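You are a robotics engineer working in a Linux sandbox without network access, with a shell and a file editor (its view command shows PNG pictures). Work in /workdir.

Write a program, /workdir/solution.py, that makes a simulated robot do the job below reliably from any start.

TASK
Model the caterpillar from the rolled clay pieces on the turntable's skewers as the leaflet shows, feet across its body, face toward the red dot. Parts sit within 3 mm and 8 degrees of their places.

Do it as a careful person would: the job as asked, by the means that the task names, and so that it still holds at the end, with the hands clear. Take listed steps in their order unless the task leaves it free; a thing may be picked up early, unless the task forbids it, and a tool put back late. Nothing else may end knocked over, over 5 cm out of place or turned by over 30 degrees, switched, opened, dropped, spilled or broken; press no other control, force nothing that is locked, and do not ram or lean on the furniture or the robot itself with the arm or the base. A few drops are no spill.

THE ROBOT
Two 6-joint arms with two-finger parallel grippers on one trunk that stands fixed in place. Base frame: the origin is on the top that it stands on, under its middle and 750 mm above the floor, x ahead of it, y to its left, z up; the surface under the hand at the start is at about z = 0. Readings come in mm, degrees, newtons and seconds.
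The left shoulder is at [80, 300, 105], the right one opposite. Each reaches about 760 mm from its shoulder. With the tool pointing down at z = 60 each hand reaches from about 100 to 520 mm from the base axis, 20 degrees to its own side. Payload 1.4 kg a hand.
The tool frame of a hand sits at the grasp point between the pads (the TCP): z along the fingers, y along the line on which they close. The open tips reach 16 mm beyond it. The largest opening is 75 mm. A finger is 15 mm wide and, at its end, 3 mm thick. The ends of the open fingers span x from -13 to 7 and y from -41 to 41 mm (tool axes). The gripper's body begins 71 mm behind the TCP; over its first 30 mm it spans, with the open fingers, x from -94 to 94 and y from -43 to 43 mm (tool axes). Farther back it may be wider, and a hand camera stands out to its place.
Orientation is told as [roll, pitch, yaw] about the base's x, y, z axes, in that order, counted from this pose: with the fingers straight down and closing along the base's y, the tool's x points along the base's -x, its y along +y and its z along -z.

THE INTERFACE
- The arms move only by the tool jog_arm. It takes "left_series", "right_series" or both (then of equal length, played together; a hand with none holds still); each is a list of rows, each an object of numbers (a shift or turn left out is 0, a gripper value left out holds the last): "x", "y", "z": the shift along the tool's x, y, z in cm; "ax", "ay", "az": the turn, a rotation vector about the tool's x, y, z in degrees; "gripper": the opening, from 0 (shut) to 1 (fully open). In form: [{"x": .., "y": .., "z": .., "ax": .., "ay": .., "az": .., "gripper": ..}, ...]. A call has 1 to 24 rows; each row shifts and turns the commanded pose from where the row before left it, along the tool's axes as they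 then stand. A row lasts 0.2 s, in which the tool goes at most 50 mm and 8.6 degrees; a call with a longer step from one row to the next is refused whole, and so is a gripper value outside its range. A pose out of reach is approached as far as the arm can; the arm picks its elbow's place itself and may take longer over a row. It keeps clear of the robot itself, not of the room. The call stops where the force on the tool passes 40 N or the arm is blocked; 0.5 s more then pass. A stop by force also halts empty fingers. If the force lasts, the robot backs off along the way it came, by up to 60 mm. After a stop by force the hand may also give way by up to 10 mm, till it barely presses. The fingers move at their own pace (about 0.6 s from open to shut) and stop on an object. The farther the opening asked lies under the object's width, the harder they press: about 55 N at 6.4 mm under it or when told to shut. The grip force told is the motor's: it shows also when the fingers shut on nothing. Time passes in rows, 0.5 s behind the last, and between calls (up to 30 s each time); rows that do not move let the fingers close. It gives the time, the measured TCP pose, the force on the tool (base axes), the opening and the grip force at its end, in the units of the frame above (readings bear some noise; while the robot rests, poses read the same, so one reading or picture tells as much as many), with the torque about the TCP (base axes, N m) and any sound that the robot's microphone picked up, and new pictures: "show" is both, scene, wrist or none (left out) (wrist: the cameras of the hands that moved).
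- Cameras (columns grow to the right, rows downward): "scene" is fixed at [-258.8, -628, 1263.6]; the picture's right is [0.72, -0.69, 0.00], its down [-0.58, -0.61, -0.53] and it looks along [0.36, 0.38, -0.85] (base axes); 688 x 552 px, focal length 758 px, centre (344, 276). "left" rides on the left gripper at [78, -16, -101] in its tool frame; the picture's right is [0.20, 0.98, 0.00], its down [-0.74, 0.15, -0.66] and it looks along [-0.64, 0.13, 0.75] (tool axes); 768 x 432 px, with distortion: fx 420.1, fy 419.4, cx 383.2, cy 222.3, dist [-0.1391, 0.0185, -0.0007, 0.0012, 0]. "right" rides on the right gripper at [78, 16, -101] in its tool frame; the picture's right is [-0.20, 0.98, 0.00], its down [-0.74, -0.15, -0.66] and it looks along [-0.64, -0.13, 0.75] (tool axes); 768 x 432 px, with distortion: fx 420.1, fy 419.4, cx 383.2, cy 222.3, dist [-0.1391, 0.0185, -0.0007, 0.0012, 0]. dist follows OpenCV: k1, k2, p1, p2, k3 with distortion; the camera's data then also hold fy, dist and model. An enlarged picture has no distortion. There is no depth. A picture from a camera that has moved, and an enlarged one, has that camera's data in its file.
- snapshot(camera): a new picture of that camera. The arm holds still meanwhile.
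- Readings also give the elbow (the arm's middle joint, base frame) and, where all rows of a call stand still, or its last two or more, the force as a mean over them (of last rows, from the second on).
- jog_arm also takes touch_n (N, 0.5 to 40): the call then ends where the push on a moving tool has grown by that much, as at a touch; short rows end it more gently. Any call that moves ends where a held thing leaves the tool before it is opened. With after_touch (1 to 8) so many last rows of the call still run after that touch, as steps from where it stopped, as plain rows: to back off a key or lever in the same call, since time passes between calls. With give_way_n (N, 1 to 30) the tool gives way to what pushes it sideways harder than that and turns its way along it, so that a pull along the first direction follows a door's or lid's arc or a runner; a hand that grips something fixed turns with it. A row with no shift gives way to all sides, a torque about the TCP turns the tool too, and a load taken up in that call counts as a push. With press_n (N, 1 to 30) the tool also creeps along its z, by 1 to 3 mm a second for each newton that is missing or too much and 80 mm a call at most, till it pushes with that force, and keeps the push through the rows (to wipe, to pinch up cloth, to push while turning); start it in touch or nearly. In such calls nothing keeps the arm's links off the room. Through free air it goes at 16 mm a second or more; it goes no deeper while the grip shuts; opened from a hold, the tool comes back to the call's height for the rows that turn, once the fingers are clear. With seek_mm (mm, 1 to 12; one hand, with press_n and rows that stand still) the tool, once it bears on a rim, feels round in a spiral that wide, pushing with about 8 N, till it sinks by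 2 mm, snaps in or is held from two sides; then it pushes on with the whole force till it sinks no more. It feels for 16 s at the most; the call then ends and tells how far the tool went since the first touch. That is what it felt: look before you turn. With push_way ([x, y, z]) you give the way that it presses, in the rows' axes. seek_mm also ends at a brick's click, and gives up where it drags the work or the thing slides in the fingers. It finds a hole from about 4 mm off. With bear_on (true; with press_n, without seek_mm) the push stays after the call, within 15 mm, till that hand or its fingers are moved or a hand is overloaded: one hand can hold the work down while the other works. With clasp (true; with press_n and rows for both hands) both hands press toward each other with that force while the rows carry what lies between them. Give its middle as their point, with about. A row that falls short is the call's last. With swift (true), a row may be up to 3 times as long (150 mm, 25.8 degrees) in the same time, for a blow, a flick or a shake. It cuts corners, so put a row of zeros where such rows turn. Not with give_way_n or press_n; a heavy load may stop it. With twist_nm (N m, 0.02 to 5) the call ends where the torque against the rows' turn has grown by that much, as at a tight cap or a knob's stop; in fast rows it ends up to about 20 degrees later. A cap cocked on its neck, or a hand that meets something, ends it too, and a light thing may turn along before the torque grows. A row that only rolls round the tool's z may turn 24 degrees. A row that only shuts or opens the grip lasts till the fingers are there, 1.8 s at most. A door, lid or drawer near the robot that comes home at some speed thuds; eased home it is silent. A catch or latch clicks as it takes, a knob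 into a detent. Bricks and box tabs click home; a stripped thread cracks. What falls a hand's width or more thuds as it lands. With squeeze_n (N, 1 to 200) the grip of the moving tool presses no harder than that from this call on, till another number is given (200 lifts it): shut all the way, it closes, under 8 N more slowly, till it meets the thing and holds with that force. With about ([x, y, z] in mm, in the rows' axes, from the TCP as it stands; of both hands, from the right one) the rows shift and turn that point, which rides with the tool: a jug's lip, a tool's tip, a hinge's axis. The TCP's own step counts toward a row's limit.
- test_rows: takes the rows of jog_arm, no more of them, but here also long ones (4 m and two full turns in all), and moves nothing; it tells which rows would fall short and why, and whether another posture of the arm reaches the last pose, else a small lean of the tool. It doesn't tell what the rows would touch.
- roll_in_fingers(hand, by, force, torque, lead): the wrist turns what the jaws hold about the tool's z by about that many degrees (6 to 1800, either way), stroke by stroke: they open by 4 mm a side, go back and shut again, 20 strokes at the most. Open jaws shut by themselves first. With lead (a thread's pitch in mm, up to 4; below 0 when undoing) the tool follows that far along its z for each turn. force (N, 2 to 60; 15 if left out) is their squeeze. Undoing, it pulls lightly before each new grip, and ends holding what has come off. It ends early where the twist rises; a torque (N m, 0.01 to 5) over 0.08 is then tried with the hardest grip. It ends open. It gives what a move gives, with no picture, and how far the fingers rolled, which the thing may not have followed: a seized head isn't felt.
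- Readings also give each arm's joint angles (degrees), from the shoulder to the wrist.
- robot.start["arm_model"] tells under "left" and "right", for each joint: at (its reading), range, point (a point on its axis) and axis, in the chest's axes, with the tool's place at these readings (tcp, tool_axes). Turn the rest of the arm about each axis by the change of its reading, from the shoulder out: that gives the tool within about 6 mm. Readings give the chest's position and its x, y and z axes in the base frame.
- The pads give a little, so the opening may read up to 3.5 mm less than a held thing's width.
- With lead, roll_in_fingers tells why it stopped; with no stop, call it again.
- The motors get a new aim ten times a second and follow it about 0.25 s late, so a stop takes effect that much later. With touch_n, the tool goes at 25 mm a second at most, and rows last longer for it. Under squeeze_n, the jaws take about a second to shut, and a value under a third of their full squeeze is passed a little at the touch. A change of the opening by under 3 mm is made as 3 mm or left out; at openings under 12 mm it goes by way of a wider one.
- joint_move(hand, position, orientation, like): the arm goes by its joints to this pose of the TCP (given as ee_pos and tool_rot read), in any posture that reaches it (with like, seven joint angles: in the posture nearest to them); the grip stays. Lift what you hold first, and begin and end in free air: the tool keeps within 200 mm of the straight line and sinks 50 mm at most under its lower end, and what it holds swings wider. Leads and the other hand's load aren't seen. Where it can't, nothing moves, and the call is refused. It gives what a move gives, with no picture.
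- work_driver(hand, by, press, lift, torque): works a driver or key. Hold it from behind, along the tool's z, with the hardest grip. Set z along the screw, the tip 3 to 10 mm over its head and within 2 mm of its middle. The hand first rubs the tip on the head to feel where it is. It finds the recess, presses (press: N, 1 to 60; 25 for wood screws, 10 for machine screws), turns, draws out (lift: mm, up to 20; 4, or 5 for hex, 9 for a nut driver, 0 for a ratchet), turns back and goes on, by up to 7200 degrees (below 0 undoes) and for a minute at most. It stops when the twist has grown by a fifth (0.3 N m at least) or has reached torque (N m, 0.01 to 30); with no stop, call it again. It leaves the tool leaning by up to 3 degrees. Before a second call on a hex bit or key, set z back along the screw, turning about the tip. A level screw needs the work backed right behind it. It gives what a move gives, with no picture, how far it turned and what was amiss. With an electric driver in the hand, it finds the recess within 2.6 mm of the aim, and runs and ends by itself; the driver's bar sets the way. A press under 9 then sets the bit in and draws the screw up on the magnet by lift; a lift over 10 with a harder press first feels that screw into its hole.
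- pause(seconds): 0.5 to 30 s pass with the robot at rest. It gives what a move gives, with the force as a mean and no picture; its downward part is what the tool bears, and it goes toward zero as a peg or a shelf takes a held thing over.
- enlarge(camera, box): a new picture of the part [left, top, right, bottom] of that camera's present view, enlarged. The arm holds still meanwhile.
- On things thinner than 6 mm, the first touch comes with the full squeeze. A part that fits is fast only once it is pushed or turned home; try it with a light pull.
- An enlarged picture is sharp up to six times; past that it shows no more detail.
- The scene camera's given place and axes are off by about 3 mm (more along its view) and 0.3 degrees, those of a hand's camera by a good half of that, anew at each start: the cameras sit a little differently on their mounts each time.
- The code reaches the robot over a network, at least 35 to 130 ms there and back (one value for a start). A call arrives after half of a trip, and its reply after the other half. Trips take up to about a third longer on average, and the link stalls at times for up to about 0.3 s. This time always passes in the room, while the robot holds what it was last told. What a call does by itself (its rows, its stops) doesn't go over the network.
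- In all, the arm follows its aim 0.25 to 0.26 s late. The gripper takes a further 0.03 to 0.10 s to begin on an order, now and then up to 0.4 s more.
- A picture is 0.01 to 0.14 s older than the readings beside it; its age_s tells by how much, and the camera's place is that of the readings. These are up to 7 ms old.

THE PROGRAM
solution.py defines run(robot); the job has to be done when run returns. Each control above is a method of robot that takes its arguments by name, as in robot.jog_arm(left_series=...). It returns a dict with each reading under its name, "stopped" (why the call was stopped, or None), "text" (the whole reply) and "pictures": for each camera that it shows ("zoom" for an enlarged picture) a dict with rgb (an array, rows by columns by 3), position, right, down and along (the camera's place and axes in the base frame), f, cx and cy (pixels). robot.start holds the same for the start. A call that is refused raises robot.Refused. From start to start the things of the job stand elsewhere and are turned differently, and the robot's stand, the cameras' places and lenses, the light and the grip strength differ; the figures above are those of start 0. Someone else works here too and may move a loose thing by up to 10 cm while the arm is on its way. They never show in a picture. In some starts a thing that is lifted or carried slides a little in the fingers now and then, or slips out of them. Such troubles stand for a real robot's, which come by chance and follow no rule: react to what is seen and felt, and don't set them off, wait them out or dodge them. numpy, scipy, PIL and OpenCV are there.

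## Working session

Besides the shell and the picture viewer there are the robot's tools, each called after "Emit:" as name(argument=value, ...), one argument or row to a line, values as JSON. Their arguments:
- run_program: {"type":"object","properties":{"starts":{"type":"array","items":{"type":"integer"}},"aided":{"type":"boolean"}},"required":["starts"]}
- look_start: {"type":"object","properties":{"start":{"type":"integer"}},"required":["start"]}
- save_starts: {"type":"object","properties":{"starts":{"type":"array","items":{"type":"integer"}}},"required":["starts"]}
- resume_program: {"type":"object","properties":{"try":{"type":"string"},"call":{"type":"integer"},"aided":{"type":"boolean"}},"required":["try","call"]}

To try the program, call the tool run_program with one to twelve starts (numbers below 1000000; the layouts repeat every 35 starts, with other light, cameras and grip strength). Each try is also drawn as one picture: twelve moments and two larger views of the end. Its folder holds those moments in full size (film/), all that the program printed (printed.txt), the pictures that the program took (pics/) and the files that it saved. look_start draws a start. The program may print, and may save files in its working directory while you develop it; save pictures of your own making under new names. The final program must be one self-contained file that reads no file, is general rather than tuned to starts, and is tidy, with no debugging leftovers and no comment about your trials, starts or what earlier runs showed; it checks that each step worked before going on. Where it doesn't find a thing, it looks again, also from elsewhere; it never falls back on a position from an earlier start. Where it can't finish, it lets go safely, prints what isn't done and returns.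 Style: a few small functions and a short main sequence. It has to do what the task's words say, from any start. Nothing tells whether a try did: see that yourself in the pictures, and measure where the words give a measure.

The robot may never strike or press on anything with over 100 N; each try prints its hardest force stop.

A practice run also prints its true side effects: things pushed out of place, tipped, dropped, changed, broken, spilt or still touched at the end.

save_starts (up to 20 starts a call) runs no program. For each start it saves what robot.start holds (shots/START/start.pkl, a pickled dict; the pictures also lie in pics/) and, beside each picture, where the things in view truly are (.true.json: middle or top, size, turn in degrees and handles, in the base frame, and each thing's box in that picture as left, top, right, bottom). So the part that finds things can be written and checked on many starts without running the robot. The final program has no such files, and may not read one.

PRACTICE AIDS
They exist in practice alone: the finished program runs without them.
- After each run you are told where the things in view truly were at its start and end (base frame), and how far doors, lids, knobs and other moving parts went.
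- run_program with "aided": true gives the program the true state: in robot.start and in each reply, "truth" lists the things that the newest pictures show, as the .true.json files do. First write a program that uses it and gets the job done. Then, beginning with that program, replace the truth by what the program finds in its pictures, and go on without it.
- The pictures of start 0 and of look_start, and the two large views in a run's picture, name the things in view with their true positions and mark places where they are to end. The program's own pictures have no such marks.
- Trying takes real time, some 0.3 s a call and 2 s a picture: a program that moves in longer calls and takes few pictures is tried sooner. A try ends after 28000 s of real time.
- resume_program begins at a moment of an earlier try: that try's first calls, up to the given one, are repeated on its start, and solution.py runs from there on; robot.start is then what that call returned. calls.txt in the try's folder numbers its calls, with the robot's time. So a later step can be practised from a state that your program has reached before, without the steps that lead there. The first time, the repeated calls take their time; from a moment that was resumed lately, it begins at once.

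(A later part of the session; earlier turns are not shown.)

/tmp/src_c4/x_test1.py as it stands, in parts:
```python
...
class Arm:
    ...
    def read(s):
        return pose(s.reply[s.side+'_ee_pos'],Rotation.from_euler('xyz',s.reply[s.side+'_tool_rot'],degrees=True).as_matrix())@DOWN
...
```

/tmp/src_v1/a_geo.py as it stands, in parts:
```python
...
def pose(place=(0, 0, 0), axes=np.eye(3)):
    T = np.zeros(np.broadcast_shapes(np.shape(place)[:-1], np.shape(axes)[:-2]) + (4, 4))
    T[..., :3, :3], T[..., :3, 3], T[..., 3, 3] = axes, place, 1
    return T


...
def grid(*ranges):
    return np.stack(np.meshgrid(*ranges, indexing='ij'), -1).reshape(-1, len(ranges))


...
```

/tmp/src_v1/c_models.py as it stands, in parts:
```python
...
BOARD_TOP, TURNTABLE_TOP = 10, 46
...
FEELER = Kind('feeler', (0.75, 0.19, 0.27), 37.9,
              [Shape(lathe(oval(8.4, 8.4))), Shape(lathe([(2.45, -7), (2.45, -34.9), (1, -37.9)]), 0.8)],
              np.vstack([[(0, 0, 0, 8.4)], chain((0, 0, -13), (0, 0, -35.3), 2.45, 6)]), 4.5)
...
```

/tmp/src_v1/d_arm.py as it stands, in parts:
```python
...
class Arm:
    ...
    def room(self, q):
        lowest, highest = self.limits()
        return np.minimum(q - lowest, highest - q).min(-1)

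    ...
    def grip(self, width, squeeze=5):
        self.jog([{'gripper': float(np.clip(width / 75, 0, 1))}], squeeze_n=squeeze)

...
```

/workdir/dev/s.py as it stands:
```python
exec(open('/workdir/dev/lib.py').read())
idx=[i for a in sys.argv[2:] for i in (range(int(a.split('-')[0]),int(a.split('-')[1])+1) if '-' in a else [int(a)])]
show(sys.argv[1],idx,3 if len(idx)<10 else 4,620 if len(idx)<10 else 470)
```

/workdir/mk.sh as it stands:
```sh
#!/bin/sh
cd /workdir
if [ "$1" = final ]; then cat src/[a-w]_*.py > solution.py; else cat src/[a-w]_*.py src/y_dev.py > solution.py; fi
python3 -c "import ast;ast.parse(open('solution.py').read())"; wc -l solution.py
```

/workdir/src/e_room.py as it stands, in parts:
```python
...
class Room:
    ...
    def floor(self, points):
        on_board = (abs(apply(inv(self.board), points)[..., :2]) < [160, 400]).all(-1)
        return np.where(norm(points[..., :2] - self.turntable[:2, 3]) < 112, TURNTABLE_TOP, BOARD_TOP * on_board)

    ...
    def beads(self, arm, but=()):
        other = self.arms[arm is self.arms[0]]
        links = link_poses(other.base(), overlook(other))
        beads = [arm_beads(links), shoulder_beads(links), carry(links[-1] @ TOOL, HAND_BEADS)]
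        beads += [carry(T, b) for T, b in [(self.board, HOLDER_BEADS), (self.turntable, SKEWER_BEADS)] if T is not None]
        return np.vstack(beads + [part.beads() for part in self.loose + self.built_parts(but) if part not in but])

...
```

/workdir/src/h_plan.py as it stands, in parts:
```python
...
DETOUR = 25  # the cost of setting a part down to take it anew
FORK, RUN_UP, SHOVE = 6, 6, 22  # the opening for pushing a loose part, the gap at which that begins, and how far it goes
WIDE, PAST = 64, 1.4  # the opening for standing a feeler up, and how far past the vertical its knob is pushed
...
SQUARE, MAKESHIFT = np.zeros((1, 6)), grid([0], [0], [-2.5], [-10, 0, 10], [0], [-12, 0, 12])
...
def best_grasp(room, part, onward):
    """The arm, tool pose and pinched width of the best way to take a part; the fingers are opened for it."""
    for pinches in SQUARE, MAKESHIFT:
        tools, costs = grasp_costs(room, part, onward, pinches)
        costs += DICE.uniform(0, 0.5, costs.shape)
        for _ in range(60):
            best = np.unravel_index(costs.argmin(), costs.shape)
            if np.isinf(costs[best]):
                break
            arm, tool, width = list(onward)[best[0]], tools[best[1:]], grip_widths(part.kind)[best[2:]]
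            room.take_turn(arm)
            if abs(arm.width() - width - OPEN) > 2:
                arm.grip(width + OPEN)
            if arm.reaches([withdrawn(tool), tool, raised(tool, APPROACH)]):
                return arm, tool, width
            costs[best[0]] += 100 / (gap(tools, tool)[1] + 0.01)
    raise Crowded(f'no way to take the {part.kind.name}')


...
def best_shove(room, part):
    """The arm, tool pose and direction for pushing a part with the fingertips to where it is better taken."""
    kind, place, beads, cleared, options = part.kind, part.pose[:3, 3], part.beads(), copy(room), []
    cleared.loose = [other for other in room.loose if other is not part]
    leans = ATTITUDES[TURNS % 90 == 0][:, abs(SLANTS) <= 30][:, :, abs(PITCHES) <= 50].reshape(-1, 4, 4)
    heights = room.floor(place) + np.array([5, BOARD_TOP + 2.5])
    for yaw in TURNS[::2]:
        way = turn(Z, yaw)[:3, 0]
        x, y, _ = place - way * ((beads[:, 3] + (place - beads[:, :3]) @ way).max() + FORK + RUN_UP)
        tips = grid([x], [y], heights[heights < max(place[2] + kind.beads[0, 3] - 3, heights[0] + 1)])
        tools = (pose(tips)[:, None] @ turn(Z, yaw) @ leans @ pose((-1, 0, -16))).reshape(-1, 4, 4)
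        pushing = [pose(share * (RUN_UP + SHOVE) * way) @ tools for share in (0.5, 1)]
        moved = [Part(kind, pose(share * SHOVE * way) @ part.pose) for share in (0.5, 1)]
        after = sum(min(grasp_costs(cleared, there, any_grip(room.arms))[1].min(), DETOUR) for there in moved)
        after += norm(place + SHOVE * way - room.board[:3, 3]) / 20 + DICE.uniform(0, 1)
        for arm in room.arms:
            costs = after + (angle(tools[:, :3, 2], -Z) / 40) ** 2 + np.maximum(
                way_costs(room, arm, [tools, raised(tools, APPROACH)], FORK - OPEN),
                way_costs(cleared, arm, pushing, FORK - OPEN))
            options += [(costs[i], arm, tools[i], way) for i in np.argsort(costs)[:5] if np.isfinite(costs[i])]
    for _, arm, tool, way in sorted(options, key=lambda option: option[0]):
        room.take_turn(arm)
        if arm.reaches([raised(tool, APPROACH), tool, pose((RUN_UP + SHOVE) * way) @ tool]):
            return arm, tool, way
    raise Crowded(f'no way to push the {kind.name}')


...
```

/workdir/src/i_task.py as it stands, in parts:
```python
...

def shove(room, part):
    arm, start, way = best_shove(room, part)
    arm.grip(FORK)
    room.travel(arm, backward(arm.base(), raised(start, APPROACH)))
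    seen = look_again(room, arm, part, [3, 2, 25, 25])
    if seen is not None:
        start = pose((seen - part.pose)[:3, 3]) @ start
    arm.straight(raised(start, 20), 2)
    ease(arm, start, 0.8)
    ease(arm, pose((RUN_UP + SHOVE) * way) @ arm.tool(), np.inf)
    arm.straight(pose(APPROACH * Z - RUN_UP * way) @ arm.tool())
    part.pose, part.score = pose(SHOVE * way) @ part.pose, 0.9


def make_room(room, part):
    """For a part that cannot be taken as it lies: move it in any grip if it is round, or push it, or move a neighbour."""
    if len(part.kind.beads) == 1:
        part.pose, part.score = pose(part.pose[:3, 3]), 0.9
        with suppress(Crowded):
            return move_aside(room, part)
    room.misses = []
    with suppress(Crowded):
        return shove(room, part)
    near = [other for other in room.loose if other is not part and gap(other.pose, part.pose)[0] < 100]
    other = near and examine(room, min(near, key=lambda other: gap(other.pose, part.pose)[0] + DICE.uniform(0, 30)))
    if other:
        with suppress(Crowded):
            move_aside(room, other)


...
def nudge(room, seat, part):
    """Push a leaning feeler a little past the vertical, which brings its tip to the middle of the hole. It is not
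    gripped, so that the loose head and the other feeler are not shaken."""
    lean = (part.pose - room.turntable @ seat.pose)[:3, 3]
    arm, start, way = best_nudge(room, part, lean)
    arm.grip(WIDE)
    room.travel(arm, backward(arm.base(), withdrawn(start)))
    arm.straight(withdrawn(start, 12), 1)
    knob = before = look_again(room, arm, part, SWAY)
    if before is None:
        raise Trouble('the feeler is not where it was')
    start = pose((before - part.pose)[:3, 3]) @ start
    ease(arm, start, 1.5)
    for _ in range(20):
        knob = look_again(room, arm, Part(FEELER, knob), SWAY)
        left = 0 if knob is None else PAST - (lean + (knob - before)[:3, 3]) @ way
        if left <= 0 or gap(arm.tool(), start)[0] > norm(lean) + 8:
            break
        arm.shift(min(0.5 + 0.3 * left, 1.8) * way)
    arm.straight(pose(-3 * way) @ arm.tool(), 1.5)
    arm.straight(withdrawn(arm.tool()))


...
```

```bash
cd /workdir && for s in 157 160; do sed -n '/CASE/,$p' runs/052_start$s/dev.txt | cut -c1-190 | grep -v examine | head -60; echo; done
```

```text
[79 t139 v31] CASE feeler [ 524.6 -229.7   12. ] 1.4239026712784226
[82 t145 v33] CASE feeler [ 179.4 -222.2    8.4] inf
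[82 t145 v33]       balk right hand would fall short: row 15 (row 15: the arm would meet the robot's body; short by 22.0 mm and 0.0 deg
[82 t145 v33] best_shove feeler right pitch -0 slant 0 tip [ 189.6 -239.9   12.5] way [-0.5  0.9  0. ]
[85 t168 v34]    shove feeler q0.99 m0 at [ 179.1 -222.8    6.8] tilt 81 moved [-0.4 -0.5 -1.6] 13.2 true [195.0, -227.0, 13.0] 108 -36.0
[87 t171 v34]       straight 2 2 err [-0.6  0.3 -0.5] 0.3deg F [-0.4 -0.2  1.3] 5.9
[92 t175 v34]       straight 0.8 5 err [ 0.  -0.6 -0.2] 0.3deg F [0.4 0.4 0.4] 5.9
[94 t178 v34] shove done
[97 t181 v36] SHOVED feeler [-4.8  8.1 -0. ] inf 2.3208808138938606
[98 t183 v36]       balk right hand would fall short: row 5, 6, 7, 8, 9, 10, 11, 12, 13, 14, 15 (row 5: the arm would meet the robot's 
[100 t191 v36] best_grasp feeler 2.3 left pitch -27 slant 1 17.0
[103 t201 v37]    approach feeler q0.99 m0 at [ 179.3 -218.    12.7] tilt 101 moved [ 4.6 -4.   4.3] 8.2 true [190.0, -218.0, 11.0] 101 -41.0
[103 t201 v37] best_grasp feeler 0.0 left pitch -26 slant 13 17.0
[105 t205 v38]    approach feeler q1.00 m0 at [ 178.7 -216.6   12.3] tilt 101 moved [-0.5  1.5 -0.5] 0.2 true [190.0, -218.0, 11.0] 101 -41.0
[106 t206 v38]       straight 2 1 err [ 0.1  0.4 -0.7] 0.2deg F [-0.5  1.8 -0.2] 27.0
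[107 t207 v38]       straight 1 1 err [-0.5 -0.3  0.5] 0.6deg F [ 0.1 -2.5 -0.1] 27.0
[110 t210 v39]    measure_load feeler q1.00 m0 at [ 179.3 -218.    36.6] tilt 102 moved [-0.3 -0.3  0.4] 2.9 true [191.0, -220.0, 35.0] 101 -40.0
[110 t210 v39] best_rest [305.3 382.2  28.8] pitch -50 slant -0 tilt 81
[110 t210 v39] low_way 1.1s clear 22 z [ 47  74  78 106 118 106 102  70  78  90  86  70]
[114 t229 v39]       straight 1 2 err [-0.3  0.1  0.1] 0.2deg F [0.6 0.7 1. ] 15.5
[119 t238 v41] CASE collar [ 197.4 -140.3   15.5] 0.25288663382037846
[121 t253 v41] best_shove collar right pitch 20 slant 0 tip [ 197.4 -172.3   15. ] way [0. 1. 0.]
[124 t260 v42]    shove collar q1.00 m2 at [ 194.2 -140.2   13. ] tilt 0 moved [-3.2  0.1 -2.5] 0.3 true [197.0, -154.0, 16.0] 0 36.0
[127 t263 v42]       straight 2 3 err [-0.5  0.  -1.2] 0.6deg F [-0.1  0.8 -0.1] 5.9
[133 t268 v42]       straight 0.8 6 err [ 0.1  0.  -0.2] 0.3deg F [-0.8 -0.4 -0.1] 5.9
[135 t271 v42] shove done
[138 t274 v44] SHOVED collar [-2.1 17.3  0. ] 0.25288663382037846 0.0
[142 t285 v46] CASE pair of feet [479.5 235.9  16.5] 0.01788756868371126
[142 t285 v46] best_shove pair of feet left pitch -0 slant 0 tip [479.5 258.7  22.5] way [-0. -1.  0.]
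[145 t296 v47]    shove pair of feet q0.97 m2 at [479.3 237.2  16.1] tilt 1 moved [-0.1  1.3 -0.4] 1.0 true [467.0, 234.0, 17.0] 0 -94.0
[148 t299 v47]       straight 2 3 err [-0.5 -0.3 -0.4] 0.5deg F [-0.6 -0.3 -1.4] 6.2
[152 t303 v47]       straight 0.8 4 err [-0.5 -0.1 -0.2] 0.4deg F [-1.   0.3 -1.3] 6.2
[154 t306 v47] shove done
[160 t316 v51] LOST
[174 t352 v59] CASE bobble [ 285.3 -315.6   17.8] 0.0
[174 t352 v59] best_shove bobble right pitch 10 slant 0 tip [ 274.  -335.1   22.5] way [0.5 0.9 0. ]
[177 t367 v60]    shove bobble q1.00 m0 at [ 285.5 -317.5   16. ] tilt 2 moved [ 0.2 -1.9 -1.8] 1.7 true [295.0, -327.0, 19.0] 0 -78.0
[179 t369 v60]       straight 2 2 err [-0.5  0.7 -0.4] 0.6deg F [-0.3  1.   0.9] 5.9
[183 t373 v60]       straight 0.8 4 err [ 0.7 -0.1 -0.1] 0.4deg F [-1.2  0.4  0.5] 5.9
[185 t376 v60] shove done
[198 t403 v68] SHOVED bobble [11.4 11.5 -0. ] 0.0 0.0

[77 t138 v31] CASE feeler [ 403.8 -430.1   18.4] 0.0
[80 t143 v33] CASE feeler [ 166.8 -437.7    8.4] inf
[80 t143 v33] best_shove feeler right pitch -0 slant 0 tip [ 187.2 -437.7   12.5] way [-1.  0.  0.]
[83 t167 v34]    shove feeler q1.00 m0 at [ 167.1 -437.5    9.3] tilt 78 moved [0.3 0.2 0.9] 2.6 true [183.0, -411.0, 6.0] 81 -163.0
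[85 t169 v34]       straight 2 2 err [-1.   1.2 -0.9] 0.8deg F [ 0.2  0.4 -1.4] 6.0
[87 t171 v34]       straight 0.8 2 err [-0.2 -0.5 -0.5] 0.2deg F [-0.1 -0.5  0.2] 6.0
[89 t174 v34] shove done
[92 t178 v36] SHOVED feeler [-17.4   1.3   0. ] inf 0.0
[93 t180 v36] best_grasp feeler 0.0 right pitch 29 slant -0 17.0
[95 t183 v37]    approach feeler q1.00 m0 at [ 150.6 -436.3    8.1] tilt 79 moved [ 1.2  0.1 -0.3] 1.6 true [172.0, -411.0, 6.0] 81 -15.0
[97 t185 v37]       straight 2 2 err [-0.5 -0.2 -0.8] 0.7deg F [-0.1 -0.1  0.6] 27.0
[98 t186 v37]       straight 1 1 err [ 0.6 -0.2  0.2] 0.3deg F [1.3 1.4 0.7] 27.0
[101 t189 v38]    measure_load feeler q1.00 m0 at [ 148.5 -435.4   34.4] tilt 80 moved [-0.2 -0.3 -0.5] 1.8 true [170.0, -410.0, 32.0] 81 -17.0
[101 t189 v38] best_rest [259.7 -35.3  29.9] pitch 30 slant -0 tilt 79
[101 t189 v38] low_way 0.7s clear 20 z [44 66 66 65 65 66 66 65 65 57]
[110 t211 v38]       straight 1 8 err [-0.   0.5  0.6] 0.5deg F [ 0.7 -0.1  0.5] 15.6
[115 t220 v40] CASE collar [ 305.8 -492.3   15.5] 0.0
[115 t220 v40] best_shove collar right pitch 10 slant 0 tip [ 305.8 -524.1   15. ] way [0. 1. 0.]
[118 t234 v41]    shove collar q0.95 m2 at [ 306.  -493.3   15.8] tilt 0 moved [ 0.2 -0.9  0.3] 4.4 true [331.0, -465.0, 16.0] 0 64.0
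[123 t238 v41]       straight 2 5 err [ 0.6  0.9 -1.1] 0.5deg F [ 2.  -1.6 -0.4] 7.0
[126 t241 v41]       straight 0.8 3 err [ 0.5  0.4 -0.2] 0.4deg F [-0.7  0.7  0.7] 7.0
[128 t244 v41] shove done
[131 t248 v43] SHOVED collar [-1.9 16.1  0. ] 0.0 0.0
[134 t256 v45] CASE pair of feet [333.1  91.8  16.5] 1.0002028413470248
[136 t272 v45] best_shove pair of feet left pitch -0 slant 8 tip [333.1 119.7  22.5] way [-0. -1.  0.]
[140 t288 v46]    shove pair of feet q0.91 m1 at [332.3  91.   15.4] tilt 1 moved [-0.8 -0.8 -1.1] 0.7 true [297.0, 118.0, 17.0] 0 119.0
[141 t289 v46]       straight 2 1 err [-0.7 -0.5  0.7] 0.4deg F [-0.8 -0.3  0.6] 5.0
[143 t291 v46]       straight 0.8 2 err [ 0.1 -0.5 -0.6] 0.4deg F [ 1.1  0.1 -0.5] 5.0
[145 t294 v46] shove done
[148 t299 v48] SHOVED pair of feet [ -1.4 -11.7  -0. ] 1.0002028413470248 0.00018239081483266905
[162 t329 v56] CASE bobble [ 294.1 -604.6    7.8] 0.0
[162 t329 v56] best_shove bobble right pitch 10 slant 0 tip [ 274.6 -615.8   12.5] way [0.9 0.5 0. ]
[165 t342 v57]    shove bobble q1.00 m0 at [ 292.1 -604.7    8.3] tilt 1 moved [-2.  -0.2  0.5] 0.7 true [329.0, -577.0, 9.0] 0 153.0
[167 t344 v57]       straight 2 2 err [-0.5 -0.2 -0.4] 0.2deg F [ 0.3 -0.5  0.6] 7.0
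[172 t348 v57]       straight 0.8 5 err [ 0.1  0.1 -0.5] 0.2deg F [ 0.   1.  -0.3] 7.0
[174 t351 v57] shove done
[186 t372 v65] SHOVED bobble [12.4  5.6  2.6] 0.0 0.0
```

```bash
cd /workdir && grep -n -A6 'shove done' runs/052_start157/dev.txt | cut -c1-200 | sed -n 16,26p; python3 dev/s.py 052_start157 47-51
```

```text
--
42:[154 t306 v47] shove done
43-[157 t309 v49]    examine pair of feet q0.51 m1 at [479.7 232.1  20.9] tilt 14 moved [ 0.2 18.2  4.4] 78.3 true [467.0, 231.0, 17.0] 0 -93.0
44-[160 t316 v51]    examine pair of feet q0.23 m0 at [475.  221.5  34.6] tilt 49 moved [-4.5  7.6 18.1] 49.0 true [467.0, 231.0, 17.0] 0 -93.0
45-[160 t316 v51] LOST
46-[164 t327 v53]    examine bobble q1.00 m0 at [ 285.3 -315.6   16.9] tilt 0 moved [-0.7 -1.6 -0.9] 0.5 true [295.0, -327.0, 19.0] 0 -78.0
47-[167 t332 v55]    examine bobble q1.00 m0 at [ 284.5 -319.1   17.2] tilt 2 moved [-1.5 -5.1 -0.6] 1.9 true [295.0, -327.0, 19.0] 0 -78.0
48-[170 t340 v57]    examine bobble q1.00 m0 at [ 287.2 -318.    16.4] tilt 1 moved [ 1.2 -4.  -1.4] 1.2 true [295.0, -327.0, 19.0] 0 -78.0
--
55:[185 t376 v60] shove done
56-[188 t379 v62]    examine bobble q1.00 m0 at [ 296.7 -304.1   15.7] tilt 1 moved [-1.3 -0.1 -2.1] 1.2 true [305.0, -312.0, 19.0] 0 -88.0
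```

View /workdir/viz/m.png

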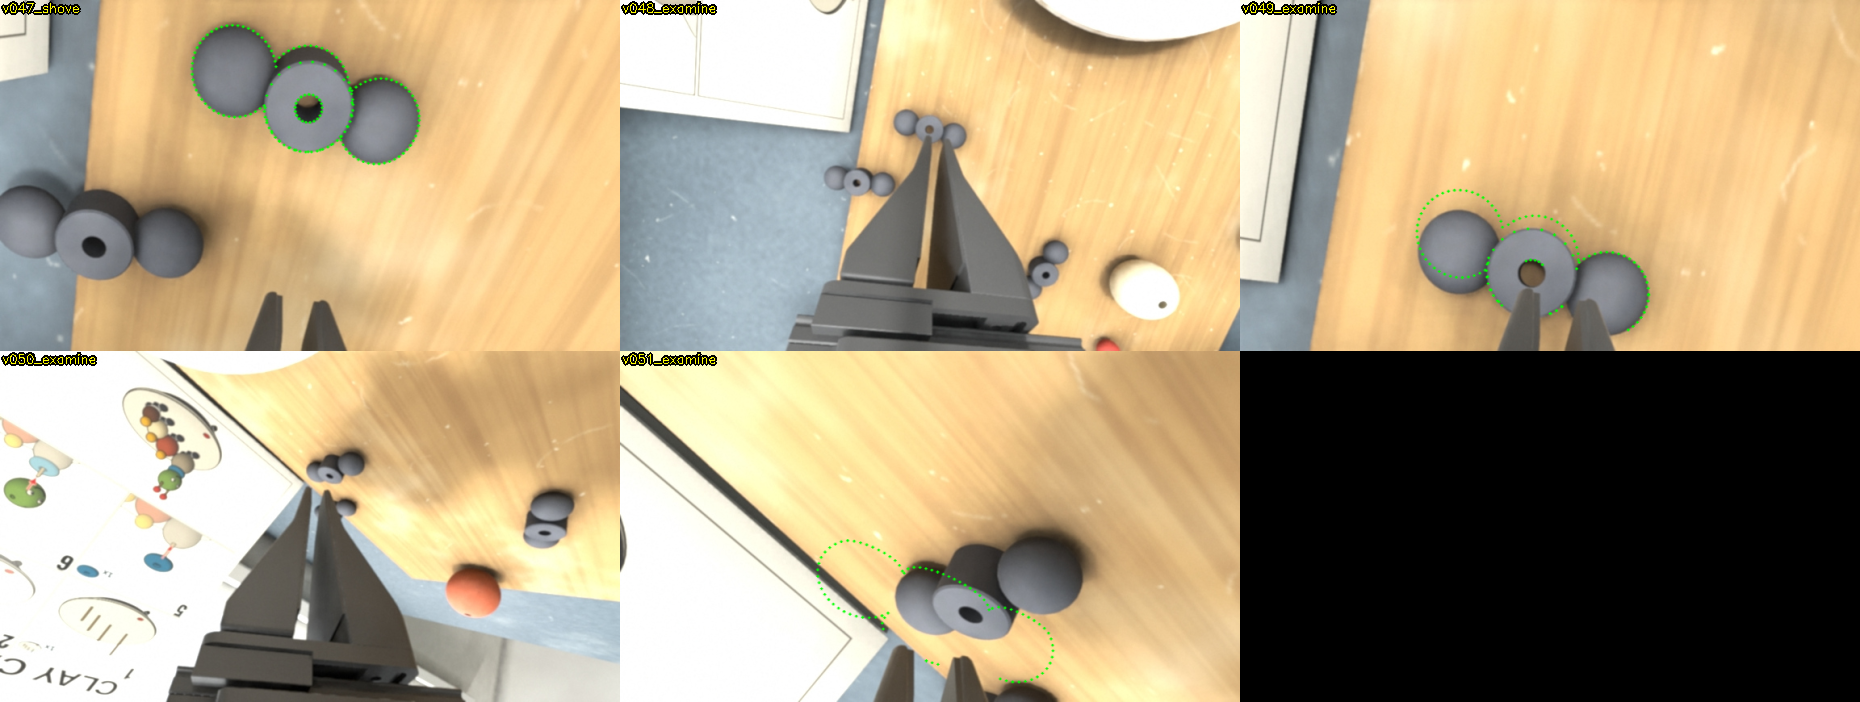

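```bash
cd /workdir && python3 - <<'EOF'
import re
def sub(f,a,b):
    s=open(f).read();assert s.count(a)==1,(f,a,s.count(a));open(f,'w').write(s.replace(a,b))
sub('src/h_plan.py',"FORK, RUN_UP, SHOVE = 6, 6, 22  # the opening for pushing a loose part, the gap at which that begins, and how far it goes",
 "FORK, RUN_UP, SHOVE = 6, 6, 22  # for pushing a loose part: the opening, the gap to begin at and how far it goes")
sub('src/h_plan.py',"    for pinches in SQUARE, MAKESHIFT:\n","    for pinches in [SQUARE] if part.kind is FEELER else [SQUARE, MAKESHIFT]:\n")
sub('src/h_plan.py',"    heights = room.floor(place) + np.array([5, BOARD_TOP + 2.5])\n",
 "    heights = np.maximum(room.floor(place) + 5, [0, BOARD_TOP + 2.5])  # the latter reaches over the board's edge\n"
 "    heights = np.unique(heights[heights < 1.7 * place[2]])\n")
sub('src/h_plan.py',"""        tips = grid([x], [y], heights[heights < max(place[2] + kind.beads[0, 3] - 3, heights[0] + 1)])
        tools = (pose(tips)[:, None] @""","""        tools = (pose(grid([x], [y], heights))[:, None] @""")
sub('src/i_task.py',"    part.pose, part.score = pose(SHOVE * way) @ part.pose, 0.9\n","    arm.grip(WIDE)\n    part.pose, part.score = pose(SHOVE / 2 * way) @ part.pose, 0.45\n")
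sub('src/i_task.py','"""For a part that cannot be taken as it lies: move it in any grip if it is round, or push it, or move a neighbour."""',
 '"""For a part that cannot be taken as it lies: move it in any grip if it is round, push it, or move a neighbour."""')
sub('src/i_task.py',"def shove(room, part):\n",'def shove(room, part):\n    """Push a part a little way along; where it ends up has to be seen afterwards."""\n')
EOF
awk 'length>120{print FILENAME": "FNR}' src/[a-w]_*.py; sed -n '/def best_shove/,/no way to push/p' src/h_plan.py
```

```text
def best_shove(room, part):
    """The arm, tool pose and direction for pushing a part with the fingertips to where it is better taken."""
    kind, place, beads, cleared, options = part.kind, part.pose[:3, 3], part.beads(), copy(room), []
    cleared.loose = [other for other in room.loose if other is not part]
    leans = ATTITUDES[TURNS % 90 == 0][:, abs(SLANTS) <= 30][:, :, abs(PITCHES) <= 50].reshape(-1, 4, 4)
    heights = np.maximum(room.floor(place) + 5, [0, BOARD_TOP + 2.5])  # the latter reaches over the board's edge
    heights = np.unique(heights[heights < 1.7 * place[2]])
    for yaw in TURNS[::2]:
        way = turn(Z, yaw)[:3, 0]
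        x, y, _ = place - way * ((beads[:, 3] + (place - beads[:, :3]) @ way).max() + FORK + RUN_UP)
        tools = (pose(grid([x], [y], heights))[:, None] @ turn(Z, yaw) @ leans @ pose((-1, 0, -16))).reshape(-1, 4, 4)
        pushing = [pose(share * (RUN_UP + SHOVE) * way) @ tools for share in (0.5, 1)]
        moved = [Part(kind, pose(share * SHOVE * way) @ part.pose) for share in (0.5, 1)]
        after = sum(min(grasp_costs(cleared, there, any_grip(room.arms))[1].min(), DETOUR) for there in moved)
        after += norm(place + SHOVE * way - room.board[:3, 3]) / 20 + DICE.uniform(0, 1)
        for arm in room.arms:
            costs = after + (angle(tools[:, :3, 2], -Z) / 40) ** 2 + np.maximum(
                way_costs(room, arm, [tools, raised(tools, APPROACH)], FORK - OPEN),
                way_costs(cleared, arm, pushing, FORK - OPEN))
            options += [(costs[i], arm, tools[i], way) for i in np.argsort(costs)[:5] if np.isfinite(costs[i])]
    for _, arm, tool, way in sorted(options, key=lambda option: option[0]):
        room.take_turn(arm)
        if arm.reaches([raised(tool, APPROACH), tool, pose((RUN_UP + SHOVE) * way) @ tool]):
            return arm, tool, way
    raise Crowded(f'no way to push the {kind.name}')
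```

```bash
cd /workdir && tail -3 runs/051_start164/calls.txt | cut -c1-200; cat > solution.py <<'EOF'
def run(robot):
    seen = {}
    for camera in ('scene', 'left', 'right'):
        for t in robot.snapshot(camera=camera).get('truth', []):
            seen[t['name'], tuple(t['centre'])] = (t.get('tilt'), t.get('yaw'))
    for key, value in seen.items():
        print(key, value)
EOF
```

```text
817 1171.1 s enlarge
818 1171.7 s enlarge
819 1175.5 s jog_arm
```

Emit:
resume_program(
  try="051_start164",
  call=818,
  aided=true,
)

```text
start 164: the program ran to its end; ended at 1172 s after 3 calls; force stops 0; side effects: none; picture: runs/053_start164/film.png
truly, at the start (base frame, mm): modelling turntable middle [376.0, -256.0, 74.0], turned -90.0 degrees; pair of clay feet middle [344.0, 151.0, 14.0], turned 158.0 degrees; grey clay ball middle [288.0, 81.0, 34.0], turned 132.0 degrees; pair of clay feet middle [455.0, 131.0, 17.0], turned 158.0 degrees; red clay ball middle [176.0, 2.0, 22.0], turned -46.0 degrees; yellow clay bobble middle [456.0, -423.0, 19.0], turned 20.0 degrees; pair of clay feet middle [279.0, 181.0, 7.0], turned -51.0 degrees; cream clay ball middle [431.0, -42.0, 29.0], turned -120.0 degrees; yellow clay bobble middle [304.0, -655.0, 19.0], turned 95.0 degrees; pair of clay feet middle [241.0, -87.0, 17.0], turned 76.0 degrees; brown clay ball middle [405.0, 139.0, 25.0], turned -73.0 degrees; red clay feeler middle [476.0, -543.0, 16.0], turned -90.0 degrees; red clay feeler middle [188.0, -569.0, 11.0], turned -127.0 degrees; caterpillar ware board middle [356.0, -256.0, 12.0], turned -90.0 degrees; caterpillar leaflet middle [622.0, -276.0, 133.0], turned -89.0 degrees
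truly, at the end (base frame, mm): modelling turntable middle [376.0, -256.0, 74.0], turned -90.0 degrees; pair of clay feet middle [378.0, -292.0, 53.0], turned 90.0 degrees; grey clay ball middle [372.0, -197.0, 83.0], turned 73.0 degrees; pair of clay feet middle [372.0, -198.0, 53.0], turned 94.0 degrees; red clay ball middle [381.0, -248.0, 81.0], turned -131.0 degrees; yellow clay bobble middle [378.0, -293.0, 105.0], turned -7.0 degrees; pair of clay feet middle [367.0, -331.0, 53.0], turned -90.0 degrees; cream clay ball middle [377.0, -293.0, 78.0], turned -167.0 degrees; yellow clay bobble middle [382.0, -248.0, 112.0], turned -129.0 degrees; pair of clay feet middle [382.0, -248.0, 53.0], turned -89.0 degrees; brown clay ball middle [368.0, -330.0, 74.0], turned 0.0 degrees; yellow clay bobble middle [368.0, -330.0, 99.0], turned -123.0 degrees; blue clay collar middle [371.0, -198.0, 112.0], turned -117.0 degrees; green clay head middle [372.0, -198.0, 143.0], turned -89.0 degrees; red clay feeler middle [374.0, -211.0, 174.0], turned -53.0 degrees; red clay feeler middle [371.0, -185.0, 174.0], turned -157.0 degrees
('modelling turntable', (376.0, -256.0, 74.0)) (0, -90.0)
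('pair of clay feet', (378.0, -292.0, 53.0)) (0, 90.0)
('grey clay ball', (372.0, -197.0, 83.0)) (0, 73.0)
('pair of clay feet', (372.0, -198.0, 53.0)) (0, 94.0)
('red clay ball', (381.0, -248.0, 81.0)) (0, -131.0)
('yellow clay bobble', (378.0, -293.0, 105.0)) (0, -7.0)
('pair of clay feet', (367.0, -331.0, 53.0)) (0, -90.0)
('cream clay ball', (377.0, -293.0, 78.0)) (0, -167.0)
('yellow clay bobble', (382.0, -248.0, 112.0)) (0, -129.0)
('pair of clay feet', (382.0, -248.0, 53.0)) (0, -89.0)
('brown clay ball', (368.0, -330.0, 74.0)) (0, 0.0)
('yellow clay bobble', (368.0, -330.0, 99.0)) (0, -123.0)
('blue clay collar', (371.0, -198.0, 112.0)) (0, -117.0)
('green clay head', (372.0, -198.0, 143.0)) (0, -89.0)
('red clay feeler', (374.0, -211.0, 174.0)) (4, -53.0)
('red clay feeler', (371.0, -185.0, 174.0)) (4, -157.0)
```

```bash
cd /workdir && ./mk.sh && cat dev/t.sh dev/r.sh
```

```text
1839 solution.py
#!/bin/sh
# troubles with context
for f in /workdir/runs/$1*/dev.txt; do echo "== $f"; grep -B${2:-4} "\(put_on\|verify\|recover\) TROUBLE" $f | grep -v "survey\|sight_turn" | cut -c1-${3:-185}; done
#!/bin/sh
for f in /workdir/runs/$1*/dev.txt; do echo "== $(basename $(dirname $f)) lowNONE $(grep -c 'low_way NONE' $f) rests $(grep -c best_rest $f) nudges $(grep -c NUDGED $f) straighten $(grep -c 'straighten done' $f) makeshift $(grep -c MAKESHIFT $f) room $(grep -c 'make_room' $f) search $(grep -c 'search done' $f) stops $(grep -c STOP $f) $(grep -o 'clear -*[0-9]*' $f | sort -k2 -n | head -1) last: $(grep 'inspect feeler' $f | tail -1 | awk '{print $NF}')"; done
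```

Emit:
run_program(
  starts=[192,195,201,208,194,184],
  aided=true,
)

```text
start 192: the program ran to its end; ended at 1675 s after 1183 calls; force stops 0; side effects: none; picture: runs/054_start192/film.png
truly, at the start (base frame, mm): modelling turntable middle [376.0, 44.0, 74.0], turned -90.0 degrees; pair of clay feet middle [467.0, 234.0, 17.0], turned -94.0 degrees; grey clay ball middle [202.0, 247.0, 34.0], turned -75.0 degrees; pair of clay feet middle [510.0, 280.0, 17.0], turned 95.0 degrees; red clay ball middle [428.0, 409.0, 32.0], turned 174.0 degrees; yellow clay bobble middle [210.0, -327.0, 19.0], turned 134.0 degrees; pair of clay feet middle [191.0, 129.0, 14.0], turned -137.0 degrees; cream clay ball middle [291.0, 308.0, 29.0], turned -69.0 degrees; yellow clay bobble middle [295.0, -327.0, 19.0], turned -77.0 degrees; pair of clay feet middle [358.0, 317.0, 17.0], turned 162.0 degrees; brown clay ball middle [205.0, 397.0, 25.0], turned -48.0 degrees; yellow clay bobble middle [357.0, -348.0, 19.0], turned -163.0 degrees; blue clay collar middle [197.0, -154.0, 16.0], turned 36.0 degrees; red clay feeler middle [525.0, -243.0, 6.0], turned 9.0 degrees; caterpillar ware board middle [356.0, 44.0, 12.0], turned -90.0 degrees; caterpillar leaflet middle [628.0, 39.0, 133.0], turned -89.0 degrees
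truly, at the end (base frame, mm): modelling turntable middle [376.0, 44.0, 74.0], turned -90.0 degrees; pair of clay feet middle [371.0, 102.0, 53.0], turned 91.0 degrees; grey clay ball middle [371.0, 102.0, 83.0], turned -74.0 degrees; pair of clay feet middle [368.0, -31.0, 53.0], turned 90.0 degrees; red clay ball middle [381.0, 53.0, 81.0], turned 167.0 degrees; yellow clay bobble middle [381.0, 52.0, 112.0], turned -79.0 degrees; pair of clay feet middle [378.0, 7.0, 53.0], turned 91.0 degrees; cream clay ball middle [377.0, 8.0, 78.0], turned -91.0 degrees; yellow clay bobble middle [377.0, 7.0, 105.0], turned -2.0 degrees; pair of clay feet middle [381.0, 52.0, 53.0], turned 91.0 degrees; brown clay ball middle [368.0, -30.0, 74.0], turned -131.0 degrees; yellow clay bobble middle [368.0, -31.0, 99.0], turned 178.0 degrees; blue clay collar middle [371.0, 102.0, 112.0], turned -38.0 degrees; green clay head middle [372.0, 102.0, 143.0], turned -93.0 degrees; red clay feeler middle [371.0, 90.0, 174.0], turned -34.0 degrees; red clay feeler middle [374.0, 114.0, 174.0], turned 42.0 degrees
the bobble does not lie as it did; looking again
The caterpillar is done.
built 15 t 1674.7 calls 1153 pics 368

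start 195: the program ran to its end; ended at 1397 s after 968 calls; force stops 0; side effects: none; picture: runs/054_start195/film.png
truly, at the start (base frame, mm): modelling turntable middle [376.0, -156.0, 74.0], turned -90.0 degrees; pair of clay feet middle [297.0, 118.0, 17.0], turned 119.0 degrees; grey clay ball middle [395.0, 122.0, 34.0], turned -157.0 degrees; pair of clay feet middle [427.0, 290.0, 7.0], turned 119.0 degrees; red clay ball middle [201.0, 44.0, 32.0], turned 97.0 degrees; yellow clay bobble middle [343.0, -342.0, 19.0], turned -43.0 degrees; pair of clay feet middle [323.0, 184.0, 17.0], turned -19.0 degrees; cream clay ball middle [198.0, 229.0, 29.0], turned 117.0 degrees; yellow clay bobble middle [329.0, -577.0, 9.0], turned 153.0 degrees; pair of clay feet middle [488.0, 99.0, 17.0], turned -24.0 degrees; brown clay ball middle [461.0, 191.0, 25.0], turned 23.0 degrees; yellow clay bobble middle [220.0, -514.0, 19.0], turned 69.0 degrees; blue clay collar middle [331.0, -465.0, 16.0], turned 64.0 degrees; green clay head middle [485.0, -463.0, 35.0], turned 136.0 degrees; red clay feeler middle [433.0, -386.0, 16.0], turned -58.0 degrees; red clay feeler middle [183.0, -411.0, 6.0], turned -163.0 degrees
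truly, at the end (base frame, mm): modelling turntable middle [376.0, -156.0, 74.0], turned -90.0 degrees; grey clay ball middle [372.0, -98.0, 83.0], turned 169.0 degrees; pair of clay feet middle [368.0, -231.0, 53.0], turned 92.0 degrees; red clay ball middle [382.0, -148.0, 81.0], turned 58.0 degrees; pair of clay feet middle [371.0, -98.0, 53.0], turned -90.0 degrees; yellow clay bobble middle [381.0, -148.0, 112.0], turned 178.0 degrees; pair of clay feet middle [378.0, -193.0, 53.0], turned 89.0 degrees; brown clay ball middle [368.0, -230.0, 74.0], turned -120.0 degrees; blue clay collar middle [371.0, -98.0, 112.0], turned 154.0 degrees; green clay head middle [372.0, -98.0, 143.0], turned -89.0 degrees; red clay feeler middle [371.0, -85.0, 174.0], turned 180.0 degrees; red clay feeler middle [371.0, -110.0, 174.0], turned 72.0 degrees
the pair of feet does not lie as it did; looking again
The caterpillar is done.
built 15 t 1396.6 calls 942 pics 295

start 201: the program ran to its end; ended at 1328 s after 985 calls; force stops 0; side effects: none; picture: runs/054_start201/film.png
truly, at the start (base frame, mm): modelling turntable middle [376.0, -156.0, 74.0], turned -90.0 degrees; pair of clay feet middle [662.0, 130.0, 7.0], turned 85.0 degrees; grey clay ball middle [365.0, 77.0, 34.0], turned 82.0 degrees; pair of clay feet middle [198.0, 53.0, 17.0], turned -149.0 degrees; red clay ball middle [402.0, 208.0, 32.0], turned 172.0 degrees; yellow clay bobble middle [305.0, -481.0, 19.0], turned -43.0 degrees; pair of clay feet middle [249.0, 106.0, 17.0], turned -87.0 degrees; cream clay ball middle [348.0, 374.0, 19.0], turned -62.0 degrees; yellow clay bobble middle [348.0, -382.0, 19.0], turned -96.0 degrees; pair of clay feet middle [168.0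, 171.0, 7.0], turned -70.0 degrees; brown clay ball middle [431.0, 109.0, 25.0], turned -57.0 degrees; yellow clay bobble middle [437.0, -517.0, 19.0], turned -127.0 degrees; green clay head middle [251.0, -392.0, 35.0], turned -105.0 degrees; red clay feeler middle [196.0, -345.0, 13.0], turned -103.0 degrees; red clay feeler middle [262.0, -311.0, 16.0], turned 150.0 degrees; caterpillar ware board middle [356.0, -156.0, 12.0], turned -90.0 degrees
truly, at the end (base frame, mm): modelling turntable middle [376.0, -156.0, 74.0], turned -90.0 degrees; pair of clay feet middle [367.0, -231.0, 53.0], turned -90.0 degrees; grey clay ball middle [372.0, -97.0, 83.0], turned 71.0 degrees; pair of clay feet middle [382.0, -148.0, 53.0], turned -90.0 degrees; red clay ball middle [381.0, -148.0, 81.0], turned -149.0 degrees; yellow clay bobble middle [368.0, -230.0, 99.0], turned 135.0 degrees; pair of clay feet middle [372.0, -97.0, 53.0], turned -88.0 degrees; cream clay ball middle [378.0, -193.0, 78.0], turned 171.0 degrees; yellow clay bobble middle [378.0, -193.0, 105.0], turned -81.0 degrees; pair of clay feet middle [378.0, -193.0, 53.0], turned -90.0 degrees; brown clay ball middle [368.0, -231.0, 74.0], turned -78.0 degrees; yellow clay bobble middle [382.0, -148.0, 112.0], turned 174.0 degrees; blue clay collar middle [371.0, -98.0, 112.0], turned 56.0 degrees; green clay head middle [372.0, -98.0, 143.0], turned -91.0 degrees; red clay feeler middle [371.0, -110.0, 174.0], turned 108.0 degrees; red clay feeler middle [373.0, -87.0, 174.0], turned -38.0 degrees
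the fingers missed the red ball; looking again
the cream ball does not lie as it did; looking again
The caterpillar is done.
built 15 t 1328.1 calls 960 pics 306

start 208: the program ran to its end; ended at 1689 s after 1169 calls; force stops 0; side effects: none; picture: runs/054_start208/film.png
truly, at the start (base frame, mm): modelling turntable middle [370.0, -56.0, 74.0], turned -91.0 degrees; pair of clay feet middle [179.0, 335.0, 10.0], turned 103.0 degrees; grey clay ball middle [327.0, 342.0, 34.0], turned -99.0 degrees; pair of clay feet middle [205.0, 163.0, 17.0], turned -84.0 degrees; red clay ball middle [453.0, 133.0, 32.0], turned -91.0 degrees; yellow clay bobble middle [278.0, -265.0, 19.0], turned -113.0 degrees; pair of clay feet middle [227.0, 335.0, 17.0], turned -6.0 degrees; cream clay ball middle [509.0, 264.0, 29.0], turned -48.0 degrees; yellow clay bobble middle [297.0, -437.0, 19.0], turned -169.0 degrees; pair of clay feet middle [422.0, 350.0, 14.0], turned 24.0 degrees; brown clay ball middle [380.0, 164.0, 25.0], turned -67.0 degrees; yellow clay bobble middle [215.0, -434.0, 19.0], turned -28.0 degrees; blue clay collar middle [368.0, -211.0, 16.0], turned -56.0 degrees; green clay head middle [192.0, -295.0, 35.0], turned 60.0 degrees; red clay feeler middle [447.0, -292.0, 16.0], turned 42.0 degrees; red clay feeler middle [431.0, -396.0, 16.0], turned -145.0 degrees
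truly, at the end (base frame, mm): modelling turntable middle [370.0, -56.0, 74.0], turned -91.0 degrees; pair of clay feet middle [361.0, -132.0, 53.0], turned 89.0 degrees; grey clay ball middle [366.0, 2.0, 83.0], turned 132.0 degrees; pair of clay feet middle [367.0, 2.0, 53.0], turned -91.0 degrees; red clay ball middle [376.0, -49.0, 81.0], turned -118.0 degrees; yellow clay bobble middle [376.0, -48.0, 112.0], turned -7.0 degrees; pair of clay feet middle [376.0, -49.0, 53.0], turned -90.0 degrees; cream clay ball middle [371.0, -93.0, 78.0], turned 158.0 degrees; yellow clay bobble middle [371.0, -93.0, 105.0], turned -33.0 degrees; pair of clay feet middle [371.0, -94.0, 53.0], turned -90.0 degrees; brown clay ball middle [361.0, -131.0, 74.0], turned 28.0 degrees; yellow clay bobble middle [361.0, -131.0, 99.0], turned -162.0 degrees; blue clay collar middle [366.0, 2.0, 112.0], turned -57.0 degrees; green clay head middle [367.0, 1.0, 143.0], turned -88.0 degrees; red clay feeler middle [367.0, 15.0, 174.0], turned -15.0 degrees; red clay feeler middle [367.0, -12.0, 174.0], turned -127.0 degrees
the pair of feet has slipped; looking again
The caterpillar is done.
built 15 t 1689.2 calls 1146 pics 368

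start 194: the program ran to its end; ended at 1317 s after 951 calls; force stops 0; side effects: none; picture: runs/054_start194/film.png
truly, at the start (base frame, mm): modelling turntable middle [371.0, -15.0, 74.0], turned -90.0 degrees; pair of clay feet middle [350.0, 208.0, 17.0], turned -125.0 degrees; pair of clay feet middle [357.0, 394.0, 13.0], turned -43.0 degrees; red clay ball middle [439.0, 306.0, 32.0], turned -11.0 degrees; yellow clay bobble middle [427.0, -227.0, 19.0], turned 9.0 degrees; pair of clay feet middle [640.0, 230.0, 7.0], turned 70.0 degrees; cream clay ball middle [283.0, 295.0, 29.0], turned 106.0 degrees; yellow clay bobble middle [195.0, -289.0, 19.0], turned -46.0 degrees; brown clay ball middle [436.0, 362.0, 25.0], turned -2.0 degrees; yellow clay bobble middle [157.0, -238.0, 9.0], turned -116.0 degrees; blue clay collar middle [416.0, -172.0, 16.0], turned -85.0 degrees; green clay head middle [480.0, -310.0, 35.0], turned -112.0 degrees; red clay feeler middle [405.0, -367.0, 16.0], turned 73.0 degrees; red clay feeler middle [410.0, -324.0, 16.0], turned -92.0 degrees; caterpillar ware board middle [351.0, -15.0, 12.0], turned -90.0 degrees; caterpillar leaflet middle [620.0, -20.0, 133.0], turned -90.0 degrees
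truly, at the end (base frame, mm): modelling turntable middle [371.0, -15.0, 74.0], turned -90.0 degrees; pair of clay feet middle [368.0, 42.0, 53.0], turned 90.0 degrees; grey clay ball middle [367.0, 43.0, 83.0], turned -70.0 degrees; pair of clay feet middle [377.0, -7.0, 53.0], turned -90.0 degrees; red clay ball middle [377.0, -8.0, 81.0], turned -65.0 degrees; yellow clay bobble middle [362.0, -90.0, 99.0], turned 10.0 degrees; pair of clay feet middle [363.0, -91.0, 53.0], turned 90.0 degrees; cream clay ball middle [373.0, -53.0, 78.0], turned -15.0 degrees; yellow clay bobble middle [373.0, -53.0, 105.0], turned 28.0 degrees; pair of clay feet middle [373.0, -53.0, 53.0], turned 89.0 degrees; brown clay ball middle [363.0, -91.0, 74.0], turned 150.0 degrees; yellow clay bobble middle [376.0, -7.0, 112.0], turned 0.0 degrees; blue clay collar middle [367.0, 43.0, 112.0], turned -60.0 degrees; green clay head middle [367.0, 43.0, 143.0], turned -90.0 degrees; red clay feeler middle [367.0, 54.0, 174.0], turned -165.0 degrees; red clay feeler middle [367.0, 30.0, 174.0], turned -23.0 degrees
the left arm stopped: stopped in row 8 (left hand): the held thing left the tool; the commanded pose is now the measured one; looking again
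the left arm stopped: stopped in row 6 (left hand): the held thing left the tool; the commanded pose is now the measured one; looking again
The caterpillar is done.
built 15 t 1317.2 calls 926 pics 284

start 184: the program ran to its end; ended at 1369 s after 934 calls; force stops 0; side effects: none; picture: runs/054_start184/film.png
truly, at the start (base frame, mm): modelling turntable middle [347.0, -51.0, 74.0], turned 163.0 degrees; pair of clay feet middle [196.0, 119.0, 17.0], turned 139.0 degrees; grey clay ball middle [461.0, 226.0, 34.0], turned -14.0 degrees; pair of clay feet middle [602.0, 205.0, 7.0], turned 3.0 degrees; red clay ball middle [436.0, 310.0, 32.0], turned -113.0 degrees; yellow clay bobble middle [325.0, -352.0, 19.0], turned -21.0 degrees; pair of clay feet middle [264.0, 338.0, 17.0], turned -173.0 degrees; cream clay ball middle [333.0, 314.0, 29.0], turned -163.0 degrees; yellow clay bobble middle [366.0, -274.0, 19.0], turned 177.0 degrees; pair of clay feet middle [347.0, 216.0, 17.0], turned -16.0 degrees; yellow clay bobble middle [327.0, -291.0, 19.0], turned 90.0 degrees; blue clay collar middle [398.0, -440.0, 16.0], turned 37.0 degrees; green clay head middle [209.0, -350.0, 35.0], turned -104.0 degrees; red clay feeler middle [476.0, -367.0, 16.0], turned -60.0 degrees; red clay feeler middle [494.0, -300.0, 16.0], turned -142.0 degrees; caterpillar ware board middle [356.0, -56.0, 12.0], turned -90.0 degrees
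truly, at the end (base frame, mm): modelling turntable middle [347.0, -51.0, 74.0], turned 163.0 degrees; grey clay ball middle [403.0, -63.0, 83.0], turned -74.0 degrees; pair of clay feet middle [277.0, -21.0, 53.0], turned -17.0 degrees; red clay ball middle [352.0, -59.0, 81.0], turned -63.0 degrees; yellow clay bobble middle [278.0, -22.0, 99.0], turned 138.0 degrees; pair of clay feet middle [353.0, -59.0, 53.0], turned -17.0 degrees; cream clay ball middle [310.0, -43.0, 78.0], turned 118.0 degrees; yellow clay bobble middle [311.0, -43.0, 105.0], turned 97.0 degrees; pair of clay feet middle [404.0, -64.0, 53.0], turned -19.0 degrees; brown clay ball middle [277.0, -22.0, 74.0], turned -1.0 degrees; yellow clay bobble middle [353.0, -60.0, 112.0], turned -155.0 degrees; blue clay collar middle [403.0, -64.0, 112.0], turned 177.0 degrees; green clay head middle [403.0, -63.0, 143.0], turned 164.0 degrees; red clay feeler middle [392.0, -60.0, 174.0], turned -138.0 degrees; red clay feeler middle [414.0, -67.0, 174.0], turned -178.0 degrees
The caterpillar is done.
built 15 t 1368.7 calls 917 pics 286
```

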